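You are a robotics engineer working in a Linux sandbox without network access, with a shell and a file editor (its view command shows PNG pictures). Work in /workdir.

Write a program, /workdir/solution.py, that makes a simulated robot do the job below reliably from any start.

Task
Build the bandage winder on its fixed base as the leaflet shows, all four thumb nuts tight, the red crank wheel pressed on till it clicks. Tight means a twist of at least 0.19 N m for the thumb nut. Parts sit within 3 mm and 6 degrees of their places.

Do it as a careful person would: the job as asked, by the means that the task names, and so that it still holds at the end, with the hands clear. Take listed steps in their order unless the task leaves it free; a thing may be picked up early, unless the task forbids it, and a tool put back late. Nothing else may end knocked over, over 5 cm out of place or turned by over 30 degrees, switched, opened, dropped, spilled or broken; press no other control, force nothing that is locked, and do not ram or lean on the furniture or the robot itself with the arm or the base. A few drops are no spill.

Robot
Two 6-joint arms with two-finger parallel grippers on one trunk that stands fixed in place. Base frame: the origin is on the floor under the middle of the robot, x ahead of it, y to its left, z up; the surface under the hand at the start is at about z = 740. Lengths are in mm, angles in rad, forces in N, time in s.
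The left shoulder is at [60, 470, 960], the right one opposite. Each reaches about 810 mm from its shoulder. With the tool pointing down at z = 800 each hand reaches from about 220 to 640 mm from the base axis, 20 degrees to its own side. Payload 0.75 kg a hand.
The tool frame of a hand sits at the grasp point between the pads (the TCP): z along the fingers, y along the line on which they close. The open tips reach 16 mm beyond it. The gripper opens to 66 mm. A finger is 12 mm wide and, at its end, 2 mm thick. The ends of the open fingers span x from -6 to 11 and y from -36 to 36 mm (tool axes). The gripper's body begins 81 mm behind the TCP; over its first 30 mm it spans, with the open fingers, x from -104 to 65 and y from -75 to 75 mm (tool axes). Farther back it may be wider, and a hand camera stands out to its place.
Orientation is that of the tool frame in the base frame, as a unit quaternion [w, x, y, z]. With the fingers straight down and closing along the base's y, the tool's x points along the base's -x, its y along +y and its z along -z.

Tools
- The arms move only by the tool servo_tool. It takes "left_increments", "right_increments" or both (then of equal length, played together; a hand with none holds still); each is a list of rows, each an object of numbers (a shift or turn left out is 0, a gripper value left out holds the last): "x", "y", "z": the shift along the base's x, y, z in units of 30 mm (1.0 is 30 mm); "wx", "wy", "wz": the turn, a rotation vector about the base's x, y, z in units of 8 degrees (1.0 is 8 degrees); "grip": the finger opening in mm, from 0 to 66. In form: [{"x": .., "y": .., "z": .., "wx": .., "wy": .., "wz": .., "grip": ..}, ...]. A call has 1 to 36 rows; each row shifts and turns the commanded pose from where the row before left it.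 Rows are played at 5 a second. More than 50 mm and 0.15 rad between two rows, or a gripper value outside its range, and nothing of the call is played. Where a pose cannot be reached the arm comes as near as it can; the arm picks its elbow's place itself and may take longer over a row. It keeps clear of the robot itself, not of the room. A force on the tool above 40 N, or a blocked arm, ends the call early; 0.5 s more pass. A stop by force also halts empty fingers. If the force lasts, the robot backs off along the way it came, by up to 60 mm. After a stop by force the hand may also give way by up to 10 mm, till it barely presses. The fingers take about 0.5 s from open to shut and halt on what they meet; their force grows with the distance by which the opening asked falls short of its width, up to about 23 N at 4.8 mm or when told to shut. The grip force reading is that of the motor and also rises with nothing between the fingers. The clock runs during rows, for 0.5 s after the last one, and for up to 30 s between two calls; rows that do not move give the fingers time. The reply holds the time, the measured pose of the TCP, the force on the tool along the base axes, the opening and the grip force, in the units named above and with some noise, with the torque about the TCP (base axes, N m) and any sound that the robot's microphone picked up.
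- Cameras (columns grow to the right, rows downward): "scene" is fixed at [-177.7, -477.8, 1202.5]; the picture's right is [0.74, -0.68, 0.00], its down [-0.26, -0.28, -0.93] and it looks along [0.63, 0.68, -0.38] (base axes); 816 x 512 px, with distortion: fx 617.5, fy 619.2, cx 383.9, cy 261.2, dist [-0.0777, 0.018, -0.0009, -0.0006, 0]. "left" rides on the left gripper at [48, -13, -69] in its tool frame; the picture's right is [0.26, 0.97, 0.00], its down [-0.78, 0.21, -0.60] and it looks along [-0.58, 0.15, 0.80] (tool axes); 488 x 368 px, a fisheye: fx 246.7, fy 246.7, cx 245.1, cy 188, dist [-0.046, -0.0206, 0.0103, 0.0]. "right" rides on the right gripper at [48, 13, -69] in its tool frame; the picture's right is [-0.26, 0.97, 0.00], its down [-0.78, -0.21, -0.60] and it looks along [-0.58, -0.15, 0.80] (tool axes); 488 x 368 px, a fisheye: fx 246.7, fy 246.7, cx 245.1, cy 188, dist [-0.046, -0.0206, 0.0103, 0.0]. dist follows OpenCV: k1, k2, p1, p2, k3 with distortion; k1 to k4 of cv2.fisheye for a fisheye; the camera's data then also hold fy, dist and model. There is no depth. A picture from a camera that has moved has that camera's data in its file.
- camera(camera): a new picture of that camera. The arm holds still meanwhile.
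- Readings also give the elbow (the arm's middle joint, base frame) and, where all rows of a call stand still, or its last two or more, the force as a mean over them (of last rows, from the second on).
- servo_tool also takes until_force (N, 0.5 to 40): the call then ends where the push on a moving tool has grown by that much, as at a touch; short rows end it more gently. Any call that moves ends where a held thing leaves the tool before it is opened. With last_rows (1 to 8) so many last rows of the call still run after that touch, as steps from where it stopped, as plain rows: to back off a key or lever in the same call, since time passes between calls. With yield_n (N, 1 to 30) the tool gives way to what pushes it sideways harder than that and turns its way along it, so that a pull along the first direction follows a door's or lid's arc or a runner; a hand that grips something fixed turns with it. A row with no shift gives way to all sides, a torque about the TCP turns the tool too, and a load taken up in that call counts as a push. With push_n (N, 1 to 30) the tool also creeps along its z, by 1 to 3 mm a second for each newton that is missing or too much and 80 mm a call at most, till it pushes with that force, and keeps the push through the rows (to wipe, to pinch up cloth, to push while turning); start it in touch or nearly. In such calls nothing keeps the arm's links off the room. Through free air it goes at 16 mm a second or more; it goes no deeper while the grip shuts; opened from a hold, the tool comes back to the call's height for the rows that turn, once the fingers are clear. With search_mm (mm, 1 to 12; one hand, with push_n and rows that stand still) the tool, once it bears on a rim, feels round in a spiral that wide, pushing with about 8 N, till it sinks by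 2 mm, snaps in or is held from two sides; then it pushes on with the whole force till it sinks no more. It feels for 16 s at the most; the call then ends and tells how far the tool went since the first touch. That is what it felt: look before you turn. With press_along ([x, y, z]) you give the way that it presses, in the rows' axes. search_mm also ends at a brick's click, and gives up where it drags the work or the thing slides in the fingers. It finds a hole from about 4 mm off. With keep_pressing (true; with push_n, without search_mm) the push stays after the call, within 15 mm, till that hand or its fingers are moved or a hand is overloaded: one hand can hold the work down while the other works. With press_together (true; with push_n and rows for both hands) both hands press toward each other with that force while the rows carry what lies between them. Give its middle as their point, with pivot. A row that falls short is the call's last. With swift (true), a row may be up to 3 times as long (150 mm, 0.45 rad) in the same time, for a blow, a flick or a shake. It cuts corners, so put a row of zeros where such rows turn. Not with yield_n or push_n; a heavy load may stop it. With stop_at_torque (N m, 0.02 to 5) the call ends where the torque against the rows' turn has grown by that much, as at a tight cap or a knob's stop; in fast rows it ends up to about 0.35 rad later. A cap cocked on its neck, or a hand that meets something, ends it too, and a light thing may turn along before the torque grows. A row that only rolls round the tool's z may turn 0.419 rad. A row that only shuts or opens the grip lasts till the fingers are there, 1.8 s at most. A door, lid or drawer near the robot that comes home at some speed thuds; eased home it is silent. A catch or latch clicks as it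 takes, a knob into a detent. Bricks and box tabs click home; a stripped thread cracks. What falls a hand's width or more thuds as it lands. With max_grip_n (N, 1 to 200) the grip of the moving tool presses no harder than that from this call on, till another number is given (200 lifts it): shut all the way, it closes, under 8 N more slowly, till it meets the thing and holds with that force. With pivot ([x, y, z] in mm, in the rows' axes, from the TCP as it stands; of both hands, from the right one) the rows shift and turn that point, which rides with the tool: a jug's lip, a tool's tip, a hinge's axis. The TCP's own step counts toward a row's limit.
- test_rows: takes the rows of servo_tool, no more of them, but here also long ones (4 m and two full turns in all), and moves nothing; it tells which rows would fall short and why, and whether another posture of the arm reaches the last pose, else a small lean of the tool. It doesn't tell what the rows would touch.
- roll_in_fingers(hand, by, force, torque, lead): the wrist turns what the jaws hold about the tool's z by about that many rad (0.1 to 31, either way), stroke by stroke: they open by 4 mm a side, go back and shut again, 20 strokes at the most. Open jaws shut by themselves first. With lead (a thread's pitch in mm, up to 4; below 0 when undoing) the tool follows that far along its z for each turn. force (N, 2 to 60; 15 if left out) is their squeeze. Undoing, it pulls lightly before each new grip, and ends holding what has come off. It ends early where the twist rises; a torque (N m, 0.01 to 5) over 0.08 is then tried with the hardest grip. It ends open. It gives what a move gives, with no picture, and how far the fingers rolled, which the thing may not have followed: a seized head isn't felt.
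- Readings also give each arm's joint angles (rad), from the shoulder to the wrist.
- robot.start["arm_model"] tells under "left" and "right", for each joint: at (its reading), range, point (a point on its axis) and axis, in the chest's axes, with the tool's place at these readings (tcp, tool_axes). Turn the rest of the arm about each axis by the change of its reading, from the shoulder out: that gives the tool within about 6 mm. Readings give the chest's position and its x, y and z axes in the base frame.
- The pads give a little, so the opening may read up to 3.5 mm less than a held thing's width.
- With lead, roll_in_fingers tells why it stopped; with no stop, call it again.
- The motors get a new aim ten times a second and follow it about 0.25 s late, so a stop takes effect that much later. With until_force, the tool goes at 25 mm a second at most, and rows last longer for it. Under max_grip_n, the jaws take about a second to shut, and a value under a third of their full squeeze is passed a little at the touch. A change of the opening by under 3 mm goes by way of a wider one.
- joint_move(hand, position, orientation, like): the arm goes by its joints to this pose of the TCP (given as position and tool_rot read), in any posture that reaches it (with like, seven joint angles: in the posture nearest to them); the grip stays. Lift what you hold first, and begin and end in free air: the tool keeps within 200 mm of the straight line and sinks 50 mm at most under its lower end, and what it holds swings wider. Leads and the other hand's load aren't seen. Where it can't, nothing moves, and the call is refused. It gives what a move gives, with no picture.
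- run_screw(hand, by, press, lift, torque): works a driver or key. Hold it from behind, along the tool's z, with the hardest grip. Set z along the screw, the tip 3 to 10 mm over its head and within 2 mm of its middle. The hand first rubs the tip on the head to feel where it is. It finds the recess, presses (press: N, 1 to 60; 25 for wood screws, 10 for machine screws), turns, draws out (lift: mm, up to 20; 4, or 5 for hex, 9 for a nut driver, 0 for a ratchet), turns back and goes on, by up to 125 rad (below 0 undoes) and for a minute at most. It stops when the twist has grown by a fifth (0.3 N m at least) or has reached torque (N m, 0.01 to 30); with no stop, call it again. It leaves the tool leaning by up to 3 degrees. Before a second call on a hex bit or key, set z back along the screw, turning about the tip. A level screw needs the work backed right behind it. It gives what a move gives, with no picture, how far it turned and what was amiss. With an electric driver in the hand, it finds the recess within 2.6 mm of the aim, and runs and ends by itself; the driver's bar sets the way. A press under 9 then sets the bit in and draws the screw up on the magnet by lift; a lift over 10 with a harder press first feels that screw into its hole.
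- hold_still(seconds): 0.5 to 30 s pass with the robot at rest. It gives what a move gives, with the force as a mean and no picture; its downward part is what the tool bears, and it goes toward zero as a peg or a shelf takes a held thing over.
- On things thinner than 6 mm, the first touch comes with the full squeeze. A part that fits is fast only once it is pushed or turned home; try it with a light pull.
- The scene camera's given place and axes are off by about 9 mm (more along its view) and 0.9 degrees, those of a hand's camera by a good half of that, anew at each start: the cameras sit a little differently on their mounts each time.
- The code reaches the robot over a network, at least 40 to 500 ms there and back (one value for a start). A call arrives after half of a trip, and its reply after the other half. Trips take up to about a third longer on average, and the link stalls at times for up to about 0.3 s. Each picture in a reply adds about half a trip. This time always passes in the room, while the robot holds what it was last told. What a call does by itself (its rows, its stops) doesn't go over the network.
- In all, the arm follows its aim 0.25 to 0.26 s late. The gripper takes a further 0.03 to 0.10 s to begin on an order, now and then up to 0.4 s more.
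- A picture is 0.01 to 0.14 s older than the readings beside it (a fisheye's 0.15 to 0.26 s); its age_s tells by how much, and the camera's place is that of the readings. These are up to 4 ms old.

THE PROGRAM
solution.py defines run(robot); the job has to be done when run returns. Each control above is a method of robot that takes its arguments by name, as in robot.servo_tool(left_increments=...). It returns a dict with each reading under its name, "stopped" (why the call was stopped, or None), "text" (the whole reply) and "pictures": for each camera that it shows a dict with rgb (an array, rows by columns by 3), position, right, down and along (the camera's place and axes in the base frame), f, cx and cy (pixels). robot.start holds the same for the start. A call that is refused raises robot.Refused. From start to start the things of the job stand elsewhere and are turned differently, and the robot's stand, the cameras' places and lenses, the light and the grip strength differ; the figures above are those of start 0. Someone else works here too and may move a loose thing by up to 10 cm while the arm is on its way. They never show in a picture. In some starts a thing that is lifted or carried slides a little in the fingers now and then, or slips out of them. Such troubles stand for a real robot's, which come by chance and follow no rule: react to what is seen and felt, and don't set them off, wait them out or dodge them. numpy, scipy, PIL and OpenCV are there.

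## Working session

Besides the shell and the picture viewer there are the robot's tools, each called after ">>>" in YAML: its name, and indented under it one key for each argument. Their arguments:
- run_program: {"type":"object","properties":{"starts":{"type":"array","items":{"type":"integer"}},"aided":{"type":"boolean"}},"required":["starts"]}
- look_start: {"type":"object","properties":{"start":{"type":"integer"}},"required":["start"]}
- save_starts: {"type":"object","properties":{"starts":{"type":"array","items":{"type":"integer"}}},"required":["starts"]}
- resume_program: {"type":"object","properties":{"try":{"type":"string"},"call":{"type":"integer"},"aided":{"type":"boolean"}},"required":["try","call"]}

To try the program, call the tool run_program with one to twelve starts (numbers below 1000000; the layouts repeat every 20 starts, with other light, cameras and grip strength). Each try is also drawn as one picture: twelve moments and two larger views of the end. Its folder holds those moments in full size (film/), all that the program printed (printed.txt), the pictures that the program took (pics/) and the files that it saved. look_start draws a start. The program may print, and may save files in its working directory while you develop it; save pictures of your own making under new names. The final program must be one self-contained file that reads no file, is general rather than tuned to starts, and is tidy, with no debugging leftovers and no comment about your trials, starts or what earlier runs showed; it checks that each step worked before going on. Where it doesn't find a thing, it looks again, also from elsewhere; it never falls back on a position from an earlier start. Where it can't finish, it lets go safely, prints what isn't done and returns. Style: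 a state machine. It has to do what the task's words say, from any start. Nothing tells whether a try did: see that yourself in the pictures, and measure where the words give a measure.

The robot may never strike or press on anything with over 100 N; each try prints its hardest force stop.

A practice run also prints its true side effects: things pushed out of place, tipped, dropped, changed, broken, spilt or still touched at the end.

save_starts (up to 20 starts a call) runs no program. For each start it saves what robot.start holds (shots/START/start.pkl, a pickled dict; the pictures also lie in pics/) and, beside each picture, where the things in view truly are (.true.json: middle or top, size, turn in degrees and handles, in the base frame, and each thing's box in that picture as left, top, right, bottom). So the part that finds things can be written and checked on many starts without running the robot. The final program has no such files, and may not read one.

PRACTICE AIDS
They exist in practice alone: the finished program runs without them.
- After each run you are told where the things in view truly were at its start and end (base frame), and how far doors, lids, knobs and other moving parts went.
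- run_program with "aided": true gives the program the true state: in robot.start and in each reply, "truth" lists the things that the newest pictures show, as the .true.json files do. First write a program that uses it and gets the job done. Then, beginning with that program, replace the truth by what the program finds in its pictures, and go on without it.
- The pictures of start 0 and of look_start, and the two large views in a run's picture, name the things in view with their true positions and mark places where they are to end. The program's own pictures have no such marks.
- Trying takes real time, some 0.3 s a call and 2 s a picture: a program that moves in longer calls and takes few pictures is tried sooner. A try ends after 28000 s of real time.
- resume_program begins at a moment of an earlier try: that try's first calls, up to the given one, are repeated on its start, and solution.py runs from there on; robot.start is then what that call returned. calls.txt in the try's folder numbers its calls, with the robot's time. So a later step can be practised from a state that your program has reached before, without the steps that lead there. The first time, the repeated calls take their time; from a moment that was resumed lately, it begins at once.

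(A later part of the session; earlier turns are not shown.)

```bash
cd /workdir; wc -l src/*.py; cat src/a_geometry.py src/b_models.py
```

```text
  281 src/a_geometry.py
   89 src/b_models.py
  283 src/c_vision.py
  246 src/d_arm.py
  355 src/e_world.py
  201 src/f_plan.py
  457 src/g_job.py
 1912 total
"""Builds the bandage winder on its fixed base with two soft arms and their hand cameras.

Lengths are in mm.  A pose is a 4 x 4 matrix.  The motors' readings miss the true hand by several
degrees, so every step is steered by fitting solid models of the parts to the hand pictures.
"""
import functools
import itertools
import re
from collections import namedtuple
from types import SimpleNamespace

import cv2
import numpy as np
from scipy.ndimage import find_objects
from scipy.spatial import ConvexHull
from scipy.spatial.transform import Rotation

# ---------------------------------------------------------------------------------------------
# Poses
# ---------------------------------------------------------------------------------------------
DEG = np.pi / 180


def pose(position=(0, 0, 0), rotation=None):
    T = np.eye(4)
    T[:3, 3] = position
    if rotation is not None:
        T[:3, :3] = rotation
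    return T


def shift(x=0.0, y=0.0, z=0.0):
    return pose((x, y, z))


def rotation(vector):
    return cv2.Rodrigues(np.asarray(vector, float))[0]


def rotation_vector(R):
    return Rotation.from_matrix(R[:3, :3]).as_rotvec()


def spin(axis, angles):
    """The turn about an axis by an angle in rad, or one turn for each of many angles."""
    i, j = (("xyz".index(axis) + k) % 3 for k in (1, 2))
    T = np.tile(np.eye(4), np.shape(angles) + (1, 1))
    T[..., i, i] = T[..., j, j] = np.cos(angles)
    T[..., j, i], T[..., i, j] = np.sin(angles), -np.sin(angles)
    return T


def turn(axis, degrees):
    return spin(axis, np.asarray(degrees) * DEG)


def twist(x):
    """The pose of a small motion: a shift x[:3] and a rotation vector x[3:]."""
    return pose(x[:3], rotation(x[3:6]))


def adjoint(T):
    """Takes a twist in the frame T to the outer frame."""
    R, (x, y, z) = T[:3, :3], T[:3, 3]
    return np.block([[R, np.array([[0, -z, y], [z, 0, -x], [-y, x, 0]]) @ R], [np.zeros((3, 3)), R]])


def inv(T):
    return np.linalg.inv(T)


def apply(T, points):
    """Points moved by a pose, or by each of many poses."""
    return np.asarray(points, float) @ np.swapaxes(T[..., :3, :3], -1, -2) + (T[:3, 3] if T.ndim == 2 else T[..., None, :3, 3])


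def gap(A, B):
    """What takes A to B: the shift of the origin and the rotation vector, both in outer axes."""
    return np.r_[B[:3, 3] - A[:3, 3], rotation_vector(B[:3, :3] @ A[:3, :3].T)]


def moved(T, step):
    """The inverse of gap: moved(A, gap(A, B)) is B."""
    return pose(T[:3, 3] + step[:3], rotation(step[3:]) @ T[:3, :3])


def heading(T):
    return np.arctan2(T[1, 0], T[0, 0]) / DEG


def flat(x, y, z, yaw=0.0):
    return shift(x, y, z) @ turn("z", yaw)


def norm(v):
    return float(np.linalg.norm(v))


def wrap(degrees, period=360.0):
    return (degrees + period / 2) % period - period / 2


def ramp(x, low, high):
    """0 at low, 1 at high."""
    return np.clip((x - low) / (high - low), 0, 1)


def sigmas(mm, degrees):
    """Standard deviations of a twist."""
    return np.r_[np.ones(3) * mm, np.ones(3) * np.asarray(degrees) * DEG]


def on_table(mm, degrees):
    return sigmas((mm, mm, 0), (0, 0, degrees))


DOWN = turn("y", 180)       # the tool pointing down, its camera toward the robot
HALF_TURNS = turn("z", [0, 180])


# ---------------------------------------------------------------------------------------------
# Solid models: unions of convex solids, each of one material
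# ---------------------------------------------------------------------------------------------
MATERIALS = ("other", "brown", "label", "steel", "blue", "wood", "brass", "cream", "red", "black",
             "finger", "hole")
MATERIAL = {name: i for i, name in enumerate(MATERIALS)}
GLOSSY = [MATERIAL[name] for name in ("brown", "blue", "wood")]     # these mirror at a glancing angle


class Solid:
    def __init__(self, points, material):
        self.points = np.asarray(points, float)
        self.material = MATERIAL[material]
        hull = ConvexHull(self.points)
        self.planes = hull.equations[np.unique(hull.equations.round(5) + 0.0, axis=0, return_index=True)[1]]
        edges, faces = [], []
        for i, (corners, neighbours) in enumerate(zip(hull.simplices, hull.neighbors)):
            for k, j in enumerate(neighbours):
                if j > i and hull.equations[i, :3] @ hull.equations[j, :3] < 0.9999:
                    edges.append(np.delete(corners, k))
                    faces.append(hull.equations[[i, j]])
        self.edges, self.faces = np.array(edges), np.array(faces)
        self.triangles = self.points[hull.simplices]

    def skin(self, spacing):
        """Points all over the surface."""
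        points = [self.points]
        for corners in self.triangles:
            n = int(np.linalg.norm(corners - np.roll(corners, 1, axis=0), axis=1).max() / spacing) + 1
            points.append(np.array([(i, j, n - i - j) for i in range(n + 1) for j in range(n + 1 - i)]) @ corners / n)
        return np.vstack(points)


def box(xs, ys, zs, material):
    return Solid(list(itertools.product(xs, ys, zs)), material)


def rod(axis, span, radius, material, at=(0, 0), sides=16):
    """A prism along an axis; at is its middle in the two other axes, radius may differ by end."""
    angles = (np.arange(sides) + 0.5) * 2 * np.pi / sides
    ring = np.c_[np.cos(angles), np.sin(angles)] * 2 / (1 + np.cos(np.pi / sides))
    ends = zip(span, np.ones(2) * radius)
    return Solid(np.vstack([np.insert(ring * r + at, "xyz".index(axis), s, axis=1) for s, r in ends]), material)


class Model:
    def __init__(self, *solids):
        self.solids = solids
        first = np.cumsum([0] + [len(s.points) for s in solids])
        self.points = np.vstack([s.points for s in solids])
        self.edges = np.vstack([s.edges + k for s, k in zip(solids, first)])
        self.faces = np.vstack([s.faces for s in solids])
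        self.edge_material = np.concatenate([[s.material] * len(s.edges) for s in solids])
        self.sharp = np.sum(self.faces[:, 0, :3] * self.faces[:, 1, :3], axis=1) < 0.6
        self.middles = np.array([s.points.mean(axis=0) for s in solids])
        self.radii = np.array([np.linalg.norm(s.points - m, axis=1).max() for s, m in zip(solids, self.middles)])
        self.middle = (self.points.min(axis=0) + self.points.max(axis=0)) / 2
        self.radius = np.linalg.norm(self.points - self.middle, axis=1).max()
        self.underside = self.points[:, 2].min()
        skin = np.vstack([s.skin(7) for s in solids])
        self.skin = skin[np.unique(np.rint(skin / 6), axis=0, return_index=True)[1]]
        self.hull = np.vstack([self.points, self.points[self.edges].mean(axis=1)])
        self.hull = self.hull[np.unique(np.rint(self.hull / 25), axis=0, return_index=True)[1]]

    def cast(self, origin, rays):
        """Distance, material and normal where rays from origin (model axes) first meet the model."""
        depth = np.full(len(rays), np.inf)
        material = np.zeros(len(rays), int)
        normal = np.zeros((len(rays), 3))
        to_middle = self.middles - origin
        near = np.sum(to_middle ** 2, axis=1) - (rays @ to_middle.T) ** 2 < self.radii ** 2
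        for solid, chosen in zip(self.solids, near.T):
            index = np.flatnonzero(chosen)
            if not len(index):
                continue
            slope = rays[index] @ solid.planes[:, :3].T
            t = -(solid.planes[:, :3] @ origin + solid.planes[:, 3]) / np.where(slope == 0, 1e-12, slope)
            entering = np.where(slope < 0, t, -np.inf)
            face = entering.argmax(axis=1)
            enter = entering.max(axis=1)
            hit = (enter < np.where(slope >= 0, t, np.inf).min(axis=1)) & (enter > 0) & (enter < depth[index])
            index = index[hit]
            depth[index], material[index], normal[index] = enter[hit], solid.material, solid.planes[face[hit], :3]
        return depth, material, normal


# ---------------------------------------------------------------------------------------------
# What is believed of all poses: a Kalman filter over a tree of frames
# ---------------------------------------------------------------------------------------------
class Belief:
    """Unknowns of unit scale with their covariance.  Each Frame owns six of them."""

    def __init__(self):
        self.x, self.P, self.stamp = np.zeros(0), np.zeros((0, 0)), 0

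    def claim(self):
        count = len(self.x)
        self.x, self.P = np.pad(self.x, (0, 6)), np.pad(self.P, (0, 6))
        self.P[count:, count:] = np.eye(6)
        return slice(count, count + 6)

    def set(self, x):
        self.x = x
        self.stamp += 1

    def forget(self, slots, keep=0.0):
        factor = np.ones(len(self.x))
        factor[slots] = keep
        self.P = self.P * np.outer(factor, factor) + np.diag(1 - factor ** 2)
        self.set(self.x * factor)

    def align(self, a, b):
        """Makes the likeliest change that brings two frames together."""
        start = self.x
        for _ in range(4):
            slopes = adjoint(inv(shift(*a.T[:3, 3]))) @ (a.slopes() - b.slopes())
            gain = self.P @ slopes.T @ inv(slopes @ self.P @ slopes.T + np.diag(sigmas(0.2, 0.1) ** 2))
            self.set(start + gain @ (gap(a.T, b.T) + slopes @ (self.x - start)))


class Frame:
    """A pose in a parent frame, uncertain by a twist; with a model, it is a body."""

    def __init__(self, belief, model=None):
        self.belief, self.model, self.slots = belief, model, belief.claim()
        self.put(None, np.eye(4))

    def put(self, parent, T, sigma=np.zeros(6), about=None):
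        """Sets the pose anew.  The twist acts in the frame about, which is T if left out."""
        self.parent, self.sigma, self.about = parent, sigma, T if about is None else about
        self.rest, self.stamp = inv(self.about) @ T, None
        self.belief.forget(self.slots)
        return self

    @property
    def offset(self):
        return self.belief.x[self.slots] * self.sigma

    @property
    def local(self):
        return self.about @ twist(self.offset) @ self.rest

    @property
    def T(self):
        if self.stamp != self.belief.stamp:
            self.stamp, self.kept = self.belief.stamp, self.parent.T @ self.local if self.parent else self.local
        return self.kept

    def own_slopes(self):
        return adjoint(self.T @ inv(self.rest))

    def slopes(self):
        """The twist of this frame, about the base frame's origin, for each unknown."""
        slopes = self.parent.slopes() if self.parent else np.zeros((6, len(self.belief.x)))
        slopes[:, self.slots] = self.own_slopes() * self.sigma
        return slopes

    def spread(self):
        """Standard deviations of the origin and of the turn."""
        slopes = adjoint(inv(shift(*self.T[:3, 3]))) @ self.slopes()
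        return np.sqrt(np.abs(np.sum(slopes @ self.belief.P * slopes, axis=1)))


# ---------------------------------------------------------------------------------------------
# The kit.  Origins lie in the middle of the underside; rollers and spindle have theirs on the axis.
# ---------------------------------------------------------------------------------------------
TABLE = 740.0
PLATE_HEIGHT = 18.0
STUD_PLACE, STUD_HEIGHT, STUD_SHOULDER = 70.0, 77.5, 64.5
CHEEK_HEIGHT, BAR_HEIGHT, NUT_HEIGHT = 56.0, 12.0, 16.0
ROLLER_SLOTS = ((-24.0, 24.0), (-48.0, 42.0), (0.0, 42.0))      # x and floor, in the leaflet's order
NOTCH_X, NOTCH_FLOOR = 37.0, 36.0
SPINDLE_HEIGHT, SPINDLE_TIP, SPINDLE_STOP = 49.0, -103.7, -88.0
WHEEL_THICKNESS = 19.0
RACK_NOTCHES, RACK_AXIS = (-60.0, -20.0, 20.0, 60.0), dict(roller=20.0, spindle=21.0)
BOTH = (-1, 1)
PAD = np.array([3.8, 0.0, 10.0])        # in the tool's axes, the middle of the patch that the fingers touch with


def holes(top):
    return [rod("z", (top - 1, top + 0.1), 3.35, "hole", (a * STUD_PLACE, 0), 12) for a in BOTH]


def cheek_solids():
    ys, top = (-7.87, 7.87), CHEEK_HEIGHT - 0.1
    cuts = sorted([(x, 4.55, floor) for x, floor in ROLLER_SLOTS] + [(NOTCH_X, 11.6, NOTCH_FLOOR)])
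    for x, half, floor in cuts:
        yield box((x - half, x + half), ys, (0.1, floor - 0.1), "blue")
    xs = [-82.9] + [x + a * half for x, half, _ in cuts for a in BOTH] + [82.9]
    for a, b in zip(xs[::2], xs[1::2]):
        bevelled = [(a + 1.5 * (a > xs[0]), top), (b - 1.5 * (b < xs[-1]), top)]
        yield Solid([(x, y, z) for x, z in [*itertools.product((a, b), (0.1, top - 1.1)), *bevelled] for y in ys], "blue")
    yield from holes(top)


def bearing_solids():
    yield box((-11, 11), (-11.4, 11.4), (0.1, 8), "brass")
    for a in BOTH:
        yield box((a * 5.5, a * 11), (-11.4, 11.4), (0.1, 19.2), "brass")
        for b in BOTH:
            yield box((a * 5.5, a * 15.9), (b * 8.5, b * 11.4), (0.1, 19.2), "brass")


def rack_solids():
    yield box((-17, 17), (-70, 70), (0, 3), "wood")
    for b in BOTH:
        ys = (b * 65.2, b * 74.8)
        yield box((-74.7, 74.7), ys, (0, 15.7), "wood")
        for x, a in itertools.product(RACK_NOTCHES, BOTH):
            yield box((x + a * 6, x + a * 11.8), ys, (15, 21.7), "wood")


def finger_solids(s):
    waist = [(15, s * 4.3, -30), (-16.7, s * 4.3, -30), (18.6, s * 20.8, -30), (-9, s * 20.8, -30)]
    root = [(26, s * 6, -38), (26, s * 40, -38), (31, s * 9, -55), (31, s * 42, -55), (-27, s * 7, -47),
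            (24, s * 8, -81), (-34, s * 8, -81), (24, s * 42, -81), (-25, s * 42, -81)]
    tip = [(x, y, 16) for x in (9.3, -0.6) for y in (0, s * 1.7)]
    return Solid(tip + waist, "finger"), Solid(waist + root, "finger")


def gripper_solids(s):
    yield box((-25, 25), (-72, 72), (-95, -66), "finger")
    yield box((-27, 20), (-26, 26), (-128, -93), "finger")
    yield box((-28, 28), (-28, 28), (-215, -128), "finger")
    yield box((43, 65), (s * 6, s * 24), (-89, -67), "finger")
    yield box((20, 45), (s * 10, s * 20), (-86, -78), "finger")
    for corners in (((-95, -94), (-105, -116), (-60, -136), (-49, -112)), ((-25, -108), (-55, -116), (-55, -134), (-25, -130))):
        yield Solid([(x, b * 22, z) for x, z in corners for b in BOTH], "finger")


PLATE = Model(box((-94.75, 94.75), (-99.75, 99.75), (0.5 - PLATE_HEIGHT, 0), "brown"),
              box((-89.2, -70.9), (-50.2, 50.2), (-1, 0.2), "label"),
              *[rod("z", (-1, 0.3), 3.85, "steel", (a * 45.4, b * 90.6), 12) for a in BOTH for b in BOTH],
              *[rod("z", (0, STUD_HEIGHT - 0.5), 2.9, "steel", (a * STUD_PLACE, b * STUD_PLACE), 12)
                for a in BOTH for b in BOTH])
FINGERS = {s: Model(*finger_solids(s)) for s in BOTH}
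GRIPPER = {"left": Model(*gripper_solids(-1)), "right": Model(*gripper_solids(1))}
MODELS = dict(
    plate=PLATE,
    rack=Model(*rack_solids()),
    cheek=Model(*cheek_solids()),
    bar=Model(box((-82.9, 82.9), (-7.9, 7.9), (0.1, 11.95), "wood"), *holes(11.95)),
    bearing=Model(*bearing_solids()),
    nut=Model(rod("z", (0.1, 15.85), 12.3, "black", sides=20)),
    roller=Model(rod("y", (-60, 60), 6.9, "cream"), rod("y", (-76.9, 76.9), 3.85, "steel")),
    spindle=Model(rod("y", (-54.5, 54.5), 7.3, "steel"), rod("y", (-84.5, 83.6), 5, "steel"),
                  *[rod("y", (a * 54.5, a * 57.5), 8.8, "steel") for a in BOTH],
                  rod("y", (-84.5, SPINDLE_STOP), 6.85, "steel"), rod("y", (SPINDLE_STOP, SPINDLE_TIP), 3.8, "steel")),
    wheel=Model(rod("z", (0.1, WHEEL_THICKNESS), 25.9, "red", sides=24),
                rod("z", (WHEEL_THICKNESS - 1, 44), 5.6, "black", (16.8, 0))))
```

```bash
cd /workdir; cat src/c_vision.py src/d_arm.py
```

```text
# ---------------------------------------------------------------------------------------------
# Pictures and the fitting of models to them
# ---------------------------------------------------------------------------------------------
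def disc(radius):
    return cv2.getStructuringElement(cv2.MORPH_ELLIPSE, (2 * radius + 1,) * 2)


class Picture:
    """A fisheye picture, white-balanced on the table.  camera is the Frame that it was taken from."""

    def __init__(self, data, camera):
        self.camera = camera
        self.focal = np.array([data["f"], data["fy"]])
        self.centre = np.array([data["cx"], data["cy"]])
        self.dist = np.asarray(data["dist"], float)
        rgb = cv2.GaussianBlur(data["rgb"].astype(np.float32), (0, 0), 0.6)
        grey = rgb.mean(axis=2)
        pale = np.ptp(rgb, axis=2) < 0.28 * rgb.max(axis=2)
        low, high = np.percentile(grey[pale & (grey > 0.4 * np.percentile(grey, 97))], [25, 75])
        self.rgb = rgb / np.median(rgb[pale & (grey >= low) & (grey <= high)], axis=0)
        rows, columns = np.indices(grey.shape)
        self.valid = np.hypot(columns - self.centre[0], rows - self.centre[1]) < 0.965 * self.focal[0]
        self.valid[:2] = self.valid[-2:] = self.valid[:, :2] = self.valid[:, -2:] = False
        self.likeness = self.classify()

    @property
    def T(self):
        return self.camera.T

    def classify(self):
        """For each material, how much each pixel looks like it (0 to 1)."""
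        rgb = cv2.GaussianBlur(self.rgb, (0, 0), 0.6) + 0.03
        red, blue = np.log(rgb[..., 0] / rgb[..., 1]), np.log(rgb[..., 2] / rgb[..., 1])
        light = rgb[..., 1]
        warm = red - blue
        grey = ramp(np.hypot(red, blue), 0.28, 0.14)
        timber = ramp(warm, 0.25, 0.5) * ramp(red + 0.38 * blue, -0.03, 0.05) * ramp(red + blue, 0.45, 0.25)
        maps = dict(
            brown=timber * ramp(light, 1.0, 0.8),
            label=ramp(blue, -0.08, -0.16) * ramp(red, 0.2, 0.12) * ramp(light, 0.6, 0.8),
            steel=ramp(warm, 0.55, 0.3) * ramp(red, -0.45, -0.25) * ramp(light, 0.1, 0.2) * ramp(light, 1.05, 0.65),
            blue=ramp(warm, -0.14, -0.34) * ramp(blue, 0.04, 0.1),
            wood=timber * (0.55 * ramp(light, 0.05, 0.1) + 0.45 * ramp(light, 0.35, 0.55)),
            brass=np.maximum(ramp(blue, -0.3, -0.55) * ramp(red + 0.38 * blue, 0.06, -0.03), ramp(blue, -0.48, -0.6) * ramp(red, 0.8, 0.6)),
            cream=ramp(warm, 0.03, 0.08) * ramp(warm, 0.35, 0.25) * (0.55 * ramp(light, 0.2, 0.3) + 0.45 * ramp(light, 0.95, 1.2)),
            red=ramp(red, 0.5, 0.85) * ramp(blue, -0.45, -0.25),
            black=grey * ramp(light, 0.6, 0.42),
            finger=grey * ramp(light, 0.55, 0.36))
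        anything = np.ones_like(light)
        return np.stack([maps.get(name, anything) for name in MATERIALS]).astype(np.float32)

    def like(self, material):
        return self.likeness[MATERIAL[material]]

    def distort(self, angle):
        return angle * (1 + np.polyval(np.r_[self.dist[::-1], 0], angle ** 2))

    def project(self, points):
        """Pixels of points given in the camera's axes."""
        radius = np.hypot(points[:, 0], points[:, 1]) + 1e-9
        angle = np.minimum(np.arctan2(radius, points[:, 2]), 1.4)
        return self.centre + self.focal * points[:, :2] * (self.distort(angle) / radius)[:, None]

    def pixels(self, points):
        return self.project(apply(inv(self.T), np.atleast_2d(points)))

    def rays(self, pixels):
        """Unit directions, in the base frame, of pixels."""
        xy = (np.atleast_2d(pixels) - self.centre) / self.focal
        radius = np.hypot(xy[:, 0], xy[:, 1]) + 1e-9
        angle = radius.copy()
        for _ in range(5):
            angle *= radius / self.distort(angle)
        return np.c_[xy * (np.sin(angle) / radius)[:, None], np.cos(angle)] @ self.T[:3, :3].T

    def on_level(self, pixels, z):
        rays = self.rays(pixels)
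        return self.T[:3, 3] + rays * ((z - self.T[2, 3]) / np.minimum(rays[:, 2], -0.02))[:, None]

    def read(self, image, pixels, mode=cv2.INTER_LINEAR):
        """Values of an image at an array of pixels (rows x columns x 2)."""
        return cv2.remap(image, pixels.astype(np.float32), None, mode)

    def inside(self, pixels):
        column = np.clip(np.rint(pixels[..., 0]).astype(int), 0, self.valid.shape[1] - 1)
        row = np.clip(np.rint(pixels[..., 1]).astype(int), 0, self.valid.shape[0] - 1)
        return self.valid[row, column]

    def render(self, bodies, pixels):
        """Distance, body number, material and normal of what the models show at pixels."""
        rays = self.rays(pixels)
        depth, owner = np.full(len(rays), np.inf), np.full(len(rays), -1)
        material, normal = np.zeros(len(rays), int), np.zeros((len(rays), 3))
        for number, body in enumerate(bodies):
            R, to_middle = body.T[:3, :3], apply(body.T, body.model.middle) - self.T[:3, 3]
            if not np.any(to_middle @ to_middle - (rays @ to_middle) ** 2 < body.model.radius ** 2):
                continue
            d, m, n = body.model.cast(apply(inv(body.T), self.T[:3, 3]), rays @ R)
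            front = d < depth
            depth[front], owner[front], material[front], normal[front] = d[front], number, m[front], n[front] @ R.T
        return depth, owner, material, normal

    def cover(self, bodies, margin):
        """The pixels that bodies take up, widened by margin pixels."""
        mask = np.zeros(self.valid.shape, np.uint8)
        for body in bodies:
            for solid in body.model.solids:
                ends = solid.points[solid.edges]
                points = apply(inv(self.T) @ body.T, np.vstack([solid.points, ends.mean(axis=1)]))
                if points[:, 2].max() > 0:
                    cv2.fillConvexPoly(mask, cv2.convexHull(np.rint(self.project(points)).astype(np.int32)), 1)
        return cv2.dilate(mask, disc(margin)) > 0


class Outline:
    """Points along the visible edges of a body in a picture, and where the picture has them."""

    def __init__(self, picture, body, others, spacing=4.0):
        self.picture, self.body = picture, body
        model, to_camera = body.model, inv(picture.T) @ body.T
        facing = model.faces @ np.r_[inv(to_camera)[:3, 3], 1] > 0
        shown = np.flatnonzero((facing[:, 0] != facing[:, 1]) | (facing[:, 0] & model.sharp))
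        corners = picture.project(apply(to_camera, model.points))
        lengths = np.linalg.norm(np.diff(corners[model.edges[shown]], axis=1)[:, 0], axis=1)
        counts = np.where(lengths > 1, np.maximum(np.rint(lengths / spacing), 1), 0).astype(int)
        edge = np.repeat(shown, counts)
        along = (np.arange(len(edge)) - np.repeat(np.cumsum(counts) - counts, counts) + 0.5) / np.repeat(counts, counts)
        a, b = model.points[model.edges[edge, 0]], model.points[model.edges[edge, 1]]
        points = a + (b - a) * along[:, None]
        seen = apply(to_camera, points)
        pixels = picture.project(seen)
        tangent = picture.project(apply(to_camera, points + (b - a) * 1e-3)) - pixels
        normals = tangent[:, ::-1] * [1, -1] / (np.linalg.norm(tangent, axis=1)[:, None] + 1e-12)
        distance = np.linalg.norm(seen, axis=1)

        sides = np.vstack([pixels - 0.7 * normals, pixels + 0.7 * normals]).reshape(-1, 2)
        rendered = picture.render([body] + [other for other in others if other is not body], sides)
        depth, owner, material, normal = (np.stack(np.split(values, 2)) for values in rendered)
        own = (owner == 0) & (np.abs(depth - distance) < 4 + 0.03 * distance) & (material == model.edge_material[edge])
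        hidden = np.any((owner != 0) & (depth < distance - 3), axis=0)
        differs = (material[0] != material[1]) | (np.sum(normal[0] * normal[1], axis=1) < 0.6)
        differs &= np.any(material != MATERIAL["finger"], axis=0)
        glancing = np.abs(np.sum(normal * picture.rays(pixels), axis=2)) < 0.25
        material[glancing & np.isin(material, GLOSSY)] = MATERIAL["other"]
        differs &= np.any(material != MATERIAL["other"], axis=0)
        keep = own.any(axis=0) & ~hidden & differs & picture.inside(pixels) & (seen[:, 2] > 5)
        self.points, self.pixels, self.normals = points[keep], pixels[keep], normals[keep]
        self.edge, self.along, self.sides = edge[keep], along[keep], material[:, keep]
        self.target, self.weight = self.pixels, np.zeros(keep.sum())

    def search(self, reach):
        """Looks up to reach pixels across each edge for the step between its two materials."""
        picture, count = self.picture, len(self.points)
        if not count:
            return self
        offsets = np.arange(-2 * int(reach) - 5, 2 * int(reach) + 6) / 2
        line = self.pixels[:, None] + offsets[None, :, None] * self.normals[:, None]
        tangent = (self.normals[:, ::-1] * [1, -1])[:, None]
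        colours = sum(picture.read(picture.rgb, line + k * tangent) for k in (-1, 0, 1)) / 3
        slope = np.zeros(line.shape[:2])
        slope[:, 1:-1] = np.linalg.norm(colours[:, 2:] - colours[:, :-2], axis=2)
        likeness = {m: picture.read(picture.likeness[m], line) for m in np.unique(self.sides)}
        looks = np.array([[likeness[m][i] for i, m in enumerate(side)] for side in self.sides])
        shaded = 0.7 * ramp(colours.mean(axis=2), 0.3, 0.15)
        looks = np.maximum(looks, shaded * (self.sides[0] == self.sides[1])[:, None])
        vague = np.isin(self.sides, [MATERIAL["other"], MATERIAL["hole"]])[:, :, None]
        telling = np.where(self.sides[::-1] == MATERIAL["steel"], 0.65, 0.85)[:, :, None]
        looks = np.where(vague, 1 - telling * looks[::-1], looks)
        agreement = looks[0][:, :-10] * looks[1][:, 10:]
        middle = slope[:, 5:-5]
        peak = (middle >= slope[:, 4:-6]) & (middle >= slope[:, 6:-4])
        valid = picture.inside(line)
        contrast = middle / np.clip(0.2 + 1.3 * colours[:, 5:-5].mean(axis=2), 0, 1)
        score = peak * agreement * np.minimum(contrast, 0.25) * valid[:, :-10] * valid[:, 10:]
        best = np.argmax(score * np.exp(-0.7 * (offsets[5:-5] / reach) ** 2), axis=1)
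        rows = np.arange(count)
        before, at, after = (slope[rows, best + 5 + k] for k in (-1, 0, 1))
        fine = 0.25 * (after - before) / np.maximum(2 * at - before - after, 1e-6)
        self.target = self.pixels + (offsets[best + 5] + np.clip(fine, -0.25, 0.25))[:, None] * self.normals
        crease = self.sides[0] == self.sides[1]
        self.weight = ramp(score[rows, best], 0.008, 0.05) * np.where(crease, 0.6 * (reach < 5), 1.0)
        return self

    def misses(self):
        """Pixels by which the edge points miss what was found, for the poses as they are now."""
        pixels = self.picture.project(apply(inv(self.picture.T) @ self.body.T, self.points))
        return np.sum((pixels - self.target) * self.normals, axis=1)

    def slopes(self):
        """How the misses change with a twist of the body in its own frame."""
        to_camera = inv(self.picture.T) @ self.body.T
        seen = apply(to_camera, self.points)
        pixels = self.picture.project(seen)
        by_shift = np.array([np.sum((self.picture.project(seen + 0.01 * axis) - pixels) * self.normals, axis=1)
                             for axis in to_camera[:3, :3].T]).T / 0.01
        return np.c_[by_shift, np.cross(self.points, by_shift)]

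    def chain(self):
        """That twist for each unknown of the belief."""
        return adjoint(inv(self.body.T)) @ (self.body.slopes() - self.picture.camera.slopes())

    def doubt(self):
        """Pixels by which the edges may lie off where they are believed to be."""
        if not len(self.points):
            return 0.0
        slopes, chain = self.slopes(), self.chain()
        return float(np.sqrt(np.mean(np.sum(slopes @ (chain @ self.body.belief.P @ chain.T) * slopes, axis=1))))

    @property
    def hits(self):
        return (self.weight > 0.3) & (np.abs(self.misses()) < 1.2)

    def share(self, unseen):
        """The share of the edges that were found, among those that tell most about the least sure axis.

        unseen is what an axis counts for that no edge tells about.
        """
        if not len(self.points):
            return 0.0
        telling = self.slopes()[:, :3] ** 2
        telling /= telling.sum(axis=1)[:, None]
        return float(np.min((self.hits @ telling[:, :2] + 0.5 * unseen) / (telling[:, :2].sum(axis=0) + 0.5)))


class Fit:
    """Changes the belief till the outlines of bodies lie on the edges in a picture.

    It has to be closed with keep() or undo().
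    """

    EDGE_SIGMA = 1.5
    MODEL_SIGMA = sigmas(0.15, 0.1)

    def __init__(self, picture, bodies, hiding, widest=24):
        self.picture = picture
        self.belief = belief = picture.camera.belief
        self.start, self.prior = belief.x, inv(belief.P)
        self.information = self.prior
        outlines = [Outline(picture, body, hiding) for body in bodies]
        reaches = {o.body: np.clip(3 * o.doubt(), 4, widest) for o in outlines if len(o.points) > 5}
        outlines = [o for o in outlines if o.body in reaches]
        while outlines:
            for outline in outlines:
                outline.search(round(reaches[outline.body]))
            chains = [outline.chain() for outline in outlines]
            for part in (2, 3, 5):
                self.step(outlines, chains, [max(reaches[o.body] / part, 0.5) for o in outlines])
            if max(reaches.values()) <= 2:
                break
            reaches = {body: max(0.6 * reach, 2) for body, reach in reaches.items()}
            outlines = [Outline(picture, body, hiding) for body in reaches]
        self.outlines = {outline.body: outline for outline in outlines}

    def share(self, body, unseen=1.0):
        return self.outlines[body].share(unseen) if body in self.outlines else 0.0

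    def match(self, body):
        """The share of all edges of a body that were found."""
        return float(np.mean(self.outlines[body].hits)) if body in self.outlines and len(self.outlines[body].points) else 0.0

    def evidence(self, body):
        """Edge points that were found speak for the pose of a body, and the others against it."""
        return (self.match(body) - 0.45) * len(self.outlines[body].points) if body in self.outlines else -99.0

    def step(self, outlines, chains, scales):
        self.information, pull = self.prior.copy(), self.prior @ (self.belief.x - self.start)
        for outline, chain, scale in zip(outlines, chains, scales):
            misses, slopes = outline.misses(), outline.slopes()
            weight = outline.weight / (1 + (misses / scale) ** 2) ** 2 / max(self.EDGE_SIGMA, scale) ** 2
            own = slopes.T @ (slopes * weight[:, None])
            trust = inv(np.eye(6) + own * self.MODEL_SIGMA ** 2)
            self.information += chain.T @ (trust @ own) @ chain
            pull += chain.T @ (trust @ (slopes.T @ (weight * misses)))
        self.belief.set(self.belief.x - np.linalg.solve(self.information, pull))

    def keep(self):
        P = inv(self.information)
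        self.belief.P = (P + P.T) / 2

    def undo(self):
        self.belief.set(self.start)


# ---------------------------------------------------------------------------------------------
# The arms
# ---------------------------------------------------------------------------------------------
JOINTS = [0, 1, 3, 4, 5, 6]     # the readings' third angle belongs to no joint
OPEN = 66.0
TRAVEL_LEVEL = TABLE + 135
DECK_FRONT, DECK_TOP = 180.0, 858.0     # the robot's own deck, which a hand has to keep clear of


class Trouble(Exception):
    """A step did not work."""


class Chain:
    """The kinematics of an arm about its shoulder, from robot.start["arm_model"].

    Both arms count their angles as the left one does; the joints that are mirrored have even ranges.
    """

    def __init__(self, start, side):
        model = start["arm_model"][side]
        at, self.limits = np.array(model["at"])[JOINTS], np.array(model["range"])[JOINTS]
        _, shoulder, elbow, _, wrist, _ = np.array(model["point"])[JOINTS]
        self.shoulder = shift(*shoulder + start["chest position"])
        self.upper, self.fore, self.hand = norm(elbow - shoulder), norm(wrist - elbow), norm(model["tcp"] - wrist)
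        out, _, up = apply(spin("z", -at[0] * model["axis"][0][2]), elbow - shoulder)
        self.lean = np.arctan2(out, up) - at[1]

    def frames(self, q):
        """The frame after each joint, and the tool's; q may hold many postures."""
        waist = spin("z", -q[..., 0])
        upper = waist @ spin("y", q[..., 1] + self.lean)
        fore = upper @ shift(z=self.upper) @ spin("y", q[..., 2] - self.lean - np.pi / 2)
        rolled = fore @ shift(x=self.fore) @ spin("x", -q[..., 3])
        bent = rolled @ spin("y", q[..., 4])
        tool = bent @ shift(x=self.hand) @ spin("x", -q[..., 5]) @ turn("y", 90)
        return waist, upper, fore, rolled, bent, tool

    def forward(self, q):
        return self.frames(q)[-1]

    def weight(self, q):
        """How the height of the arm's weight changes with each joint."""
        _, _, elbow, wrist, _, tool = self.frames(q[..., None, :] + np.vstack([np.zeros(6), 0.001 * np.eye(6)]))
        heights = (0.5 * elbow + 1.05 * wrist + 0.45 * tool)[..., 2, 3]
        return (heights[..., 1:] - heights[..., :1]) / 0.001

    def screws(self, q):
        """The tool's twist about the shoulder for each joint."""
        return np.array([sign * adjoint(T)[:, axis] for T, sign, axis
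                         in zip(self.frames(q), (-1, 1, 1, -1, 1, -1), (5, 4, 4, 3, 4, 5))]).T

    def inverse(self, T, least_bend=0.0):
        """Joint angles for one or many poses; a wrist out of reach is drawn in."""
        x, y, z = np.moveaxis(T[..., :3, 3] - self.hand * T[..., :3, 2], -1, 0)
        cosine = (x * x + y * y + z * z - self.upper ** 2 - self.fore ** 2) / (2 * self.upper * self.fore)
        bend = np.arccos(np.clip(cosine, -1, np.cos(least_bend)))
        lean = np.arctan2(np.hypot(x, y), z) - np.arctan2(self.fore * np.sin(bend), self.upper + self.fore * np.cos(bend))
        waist = -np.arctan2(y, x)
        R = spin("y", np.pi / 2 - lean - bend) @ spin("z", waist) @ T @ turn("y", -90)
        return np.stack([waist, lean - self.lean, bend + self.lean, -np.arctan2(R[..., 1, 0], -R[..., 2, 0]),
                         np.arccos(np.clip(R[..., 0, 0], -1, 1)), -np.arctan2(R[..., 0, 1], R[..., 0, 2])], axis=-1)


class Links(Frame):
    """The end of a chain whose joints each read wrong by an unknown angle."""

    def __init__(self, base, chain, sigma):
        super().__init__(base.belief)
        self.put(base, np.eye(4), sigma)
        self.chain, self.q = chain, np.zeros(6)

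    @property
    def local(self):
        return self.chain.forward(self.q + self.offset)

    def own_slopes(self):
        return adjoint(self.parent.T) @ self.chain.screws(self.q + self.offset)


class Arm:
    """An arm that is steered by true poses of its hand.

    Friction lets each joint trail its command by up to BAND, so commands lead by that much.  They
    also make up for the sag of the joints under the arm's weight.
    """

    BAND = np.array([3.0, 19.0, 7.0, 3.0, 3.0, 3.0]) / 1000
    SAG = np.array([0.0, 16.6, 3.2, 57.0, 38.0, 0.0]) / 1000 / 500
    LEAST_BEND = 0.4

    def __init__(self, robot, belief, side):
        self.robot, self.belief, self.side = robot, belief, side
        self.chain = Chain(robot.start, side)
        self.base = Frame(belief).put(None, self.chain.shoulder, sigmas(7, 0.6))
        self.links = Links(self.base, self.chain, np.array([0.02, 0.03, 0.04, 0.04, 0.04, 0.1]))
        self.flange = Frame(belief).put(self.links, np.eye(4), sigmas(2.5, 0.7))
        self.hand = Frame(belief).put(self.flange, np.eye(4), sigmas(0.7, 0.15))
        self.camera = Frame(belief)
        self.body = Frame(belief, GRIPPER[side]).put(self.hand, np.eye(4))
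        self.fingers = [Frame(belief, FINGERS[s]) for s in BOTH]
        self.load, self.last_view, self.clicked = None, None, False
        self.read(robot.start)
        self.command = self.q
        self.mount_camera(robot.start["pictures"][side])

    def read(self, reply):
        w, x, y, z = reply[self.side + "_tool_rot"]
        self.reading = pose(reply[self.side + "_position"], Rotation.from_quat([x, y, z, w]).as_matrix())
        self.links.q = self.chain.inverse(inv(self.chain.shoulder) @ self.reading)
        self.width, self.reply = reply[self.side + "_gripper_width"], reply
        self.force, self.torque = np.array(reply[self.side + "_wrist_force"]), np.array(reply[self.side + "_ft_torque"])
        for sound in re.findall("snap|click|pop", reply.get("heard") or ""):
            self.clicked = sound != "pop"
        for finger, s in zip(self.fingers, BOTH):
            finger.put(self.hand, shift(y=s * self.width / 2))

    def mount_camera(self, data):
        """Finds how the camera sits on the hand from the fingers in its picture."""
        axes = Rotation.from_matrix(np.array([data["right"], data["down"], data["along"]]).T).as_matrix()
        self.camera.put(self.hand, inv(self.reading) @ pose(data["position"], axes), sigmas(5, 0.4))
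        picture = Picture(data, self.camera)
        picture.valid[250:] = False
        Fit(picture, self.fingers, self.fingers)
        self.camera.put(self.hand, self.camera.local)

    def snap(self):
        """A picture.  The calibration's local error is forgotten as the posture changes."""
        if self.last_view is not None:
            self.belief.forget(self.hand.slots, 0.98 * np.exp(-norm(self.q - self.last_view) ** 2 / 0.25))
        self.last_view = self.q
        return Picture(self.robot.camera(camera=self.side)["pictures"][self.side], self.camera)

    @property
    def q(self):
        return self.links.q

    @property
    def T(self):
        return self.hand.T

    def poses(self, q):
        return self.base.T @ self.chain.forward(q + self.links.offset) @ self.flange.local @ self.hand.local

    def joints(self, T):
        least_bend = self.LEAST_BEND - 0.1 + max(self.links.offset[2], 0)
        T = inv(self.base.T) @ T @ inv(self.flange.local @ self.hand.local)
        return self.chain.inverse(T, least_bend) - self.links.offset

    def strain(self, T):
        """How awkward poses are: 0 is easy, and infinite is out of reach."""
        q = self.joints(T)
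        bend = q[..., 2] - self.chain.lean + min(self.links.offset[2], 0)
        room = np.minimum(q - self.chain.limits[:, 0], self.chain.limits[:, 1] - q).min(axis=-1)
        possible = (bend > self.LEAST_BEND) & (room > 0.04) & (q[..., 4] > 0.17) & (np.abs(q[..., 3]) < 1.7)
        near, deck = possible & (T[..., 0, 3] < DECK_FRONT + 230), np.full(bend.shape, np.inf)
        points = apply(self.chain.shoulder @ self.chain.forward(q[near]), self.body.model.hull)
        deck[near] = np.maximum(points[..., 0] - DECK_FRONT, points[..., 2] - DECK_TOP).min(axis=-1)
        terms = ramp(bend, 0.8, self.LEAST_BEND), ramp(q[..., 4], 0.6, 0.17), ramp(room, 0.3, 0.04), ramp(deck, 30, 6)
        return np.where(possible & (deck > 6), 2 * np.sum(np.square(terms), axis=0), np.inf)

    def send(self, commands, grip=None, **options):
        """Plays joint commands as rows, once the fingers have gone to the opening grip."""
        joints = np.vstack([self.command, commands])
        poses = self.chain.forward(joints + self.SAG * self.chain.weight(joints))
        rows = [] if grip is None else [dict(grip=float(np.clip(grip, 0, OPEN)))]
        for a, b in zip(poses, poses[1:]):
            step = gap(a, b)
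            parts = int(max(norm(step[:3]) / 49, norm(step[3:]) / 0.148)) + 1
            rows += [dict(zip(("x", "y", "z", "wx", "wy", "wz"), (step / parts / sigmas(30, 8)).tolist())) for _ in range(parts)]
        self.command = joints[-1]
        for first in range(0, len(rows), 36):
            self.read(self.robot.servo_tool(**{self.side + "_increments": rows[first:first + 36]}, **options))
            if self.reply["stopped"]:
                self.command = self.q
                raise Trouble(f"the {self.side} arm was stopped: {self.reply['stopped']}")

    def lead(self, path):
        """The commands that take the joints along a path."""
        commands, last = [], self.q
        lag = np.clip(self.command - self.q, -self.BAND, self.BAND)
        for q in path:
            moving = np.abs(q - last) > 0.0006
            lag, last = np.where(moving, np.sign(q - last) * self.BAND, lag), np.where(moving, q, last)
            commands.append(last + lag)
        return commands, lag

    def push(self, path, rest=2, grip=None, **options):
        """Moves along joint angles that may lie beyond what the hand touches."""
        commands, lag = self.lead(path)
        self.send(commands + commands[-1:] * rest, grip, **options)
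        return lag

    def follow(self, path, rest=3, grip=None):
        """Moves through free air, and learns from where the joints come to rest."""
        before, lag = self.q, self.push(path, rest, grip)
        lag = np.where(np.abs(self.q - before) > 0.002, lag, np.clip(self.command - self.q, -self.BAND, self.BAND))
        self.command = self.command + 0.7 * (self.q + lag - self.command)

    def line(self, T, step=20.0, start=None):
        """Joint angles along the straight way to a pose, easing in and out."""
        start = self.T if start is None else start
        way = gap(start, T)
        count = int(1.5 * max(norm(way[:3]) / step, norm(way[3:]) / (0.005 * step))) + 1
        return self.joints(np.array([moved(start, way * share) for share in easing(count)]))

    def arc(self, start, end, step=40.0):
        """Joint angles that run evenly from one posture to another, easing in and out."""
        poses = self.chain.forward(np.linspace(start, end, 6))
        steps = np.array([gap(a, b) for a, b in zip(poses, poses[1:])])
        count = 7.5 * max(np.linalg.norm(steps[:, :3], axis=1).max() / step, np.linalg.norm(steps[:, 3:], axis=1).max() / 0.14)
        return start + easing(int(count) + 1)[:, None] * (end - start)

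    def points(self, opening):
        """Points all over the hand, in its own axes."""
        fingers = [points + (0, s * opening / 2, 0) for s in BOTH for points in (FINGERS[s].solids[0].skin(9), FINGERS[s].skin[::5])]
        rail = self.body.model.solids[0].skin(12)
        return np.vstack([self.body.model.skin[::9], rail[rail[:, 2] > rail[:, 2].max() - 0.1], *fingers])

    def travel(self, T, grip=None):
        """Moves the hand up, over all things on the table, and down to a pose."""
        points = self.points(OPEN)[::5]
        if self.load:
            points = np.vstack([points, apply(self.load.local, self.load.model.points)])

        def raised(poses):
            poses = np.array(poses)
            poses[:, 2, 3] += np.maximum(TRAVEL_LEVEL - apply(poses, points)[..., 2].min(axis=1), 0)
            return poses

        start, end = raised([self.T, T])
        across = self.joints(raised(self.poses(self.arc(self.joints(start), self.joints(end)))))
        self.follow(np.vstack([self.line(start, 30), across, self.line(T, 25, end)]), grip=grip)

    def move(self, T, step=12.0):
        self.follow(self.line(T, step), rest=2)

    def grip(self, opening):
        self.send([self.command], opening)


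def easing(count):
    shares = np.arange(1, count + 1) / count
    return shares ** 2 * (3 - 2 * shares)
```

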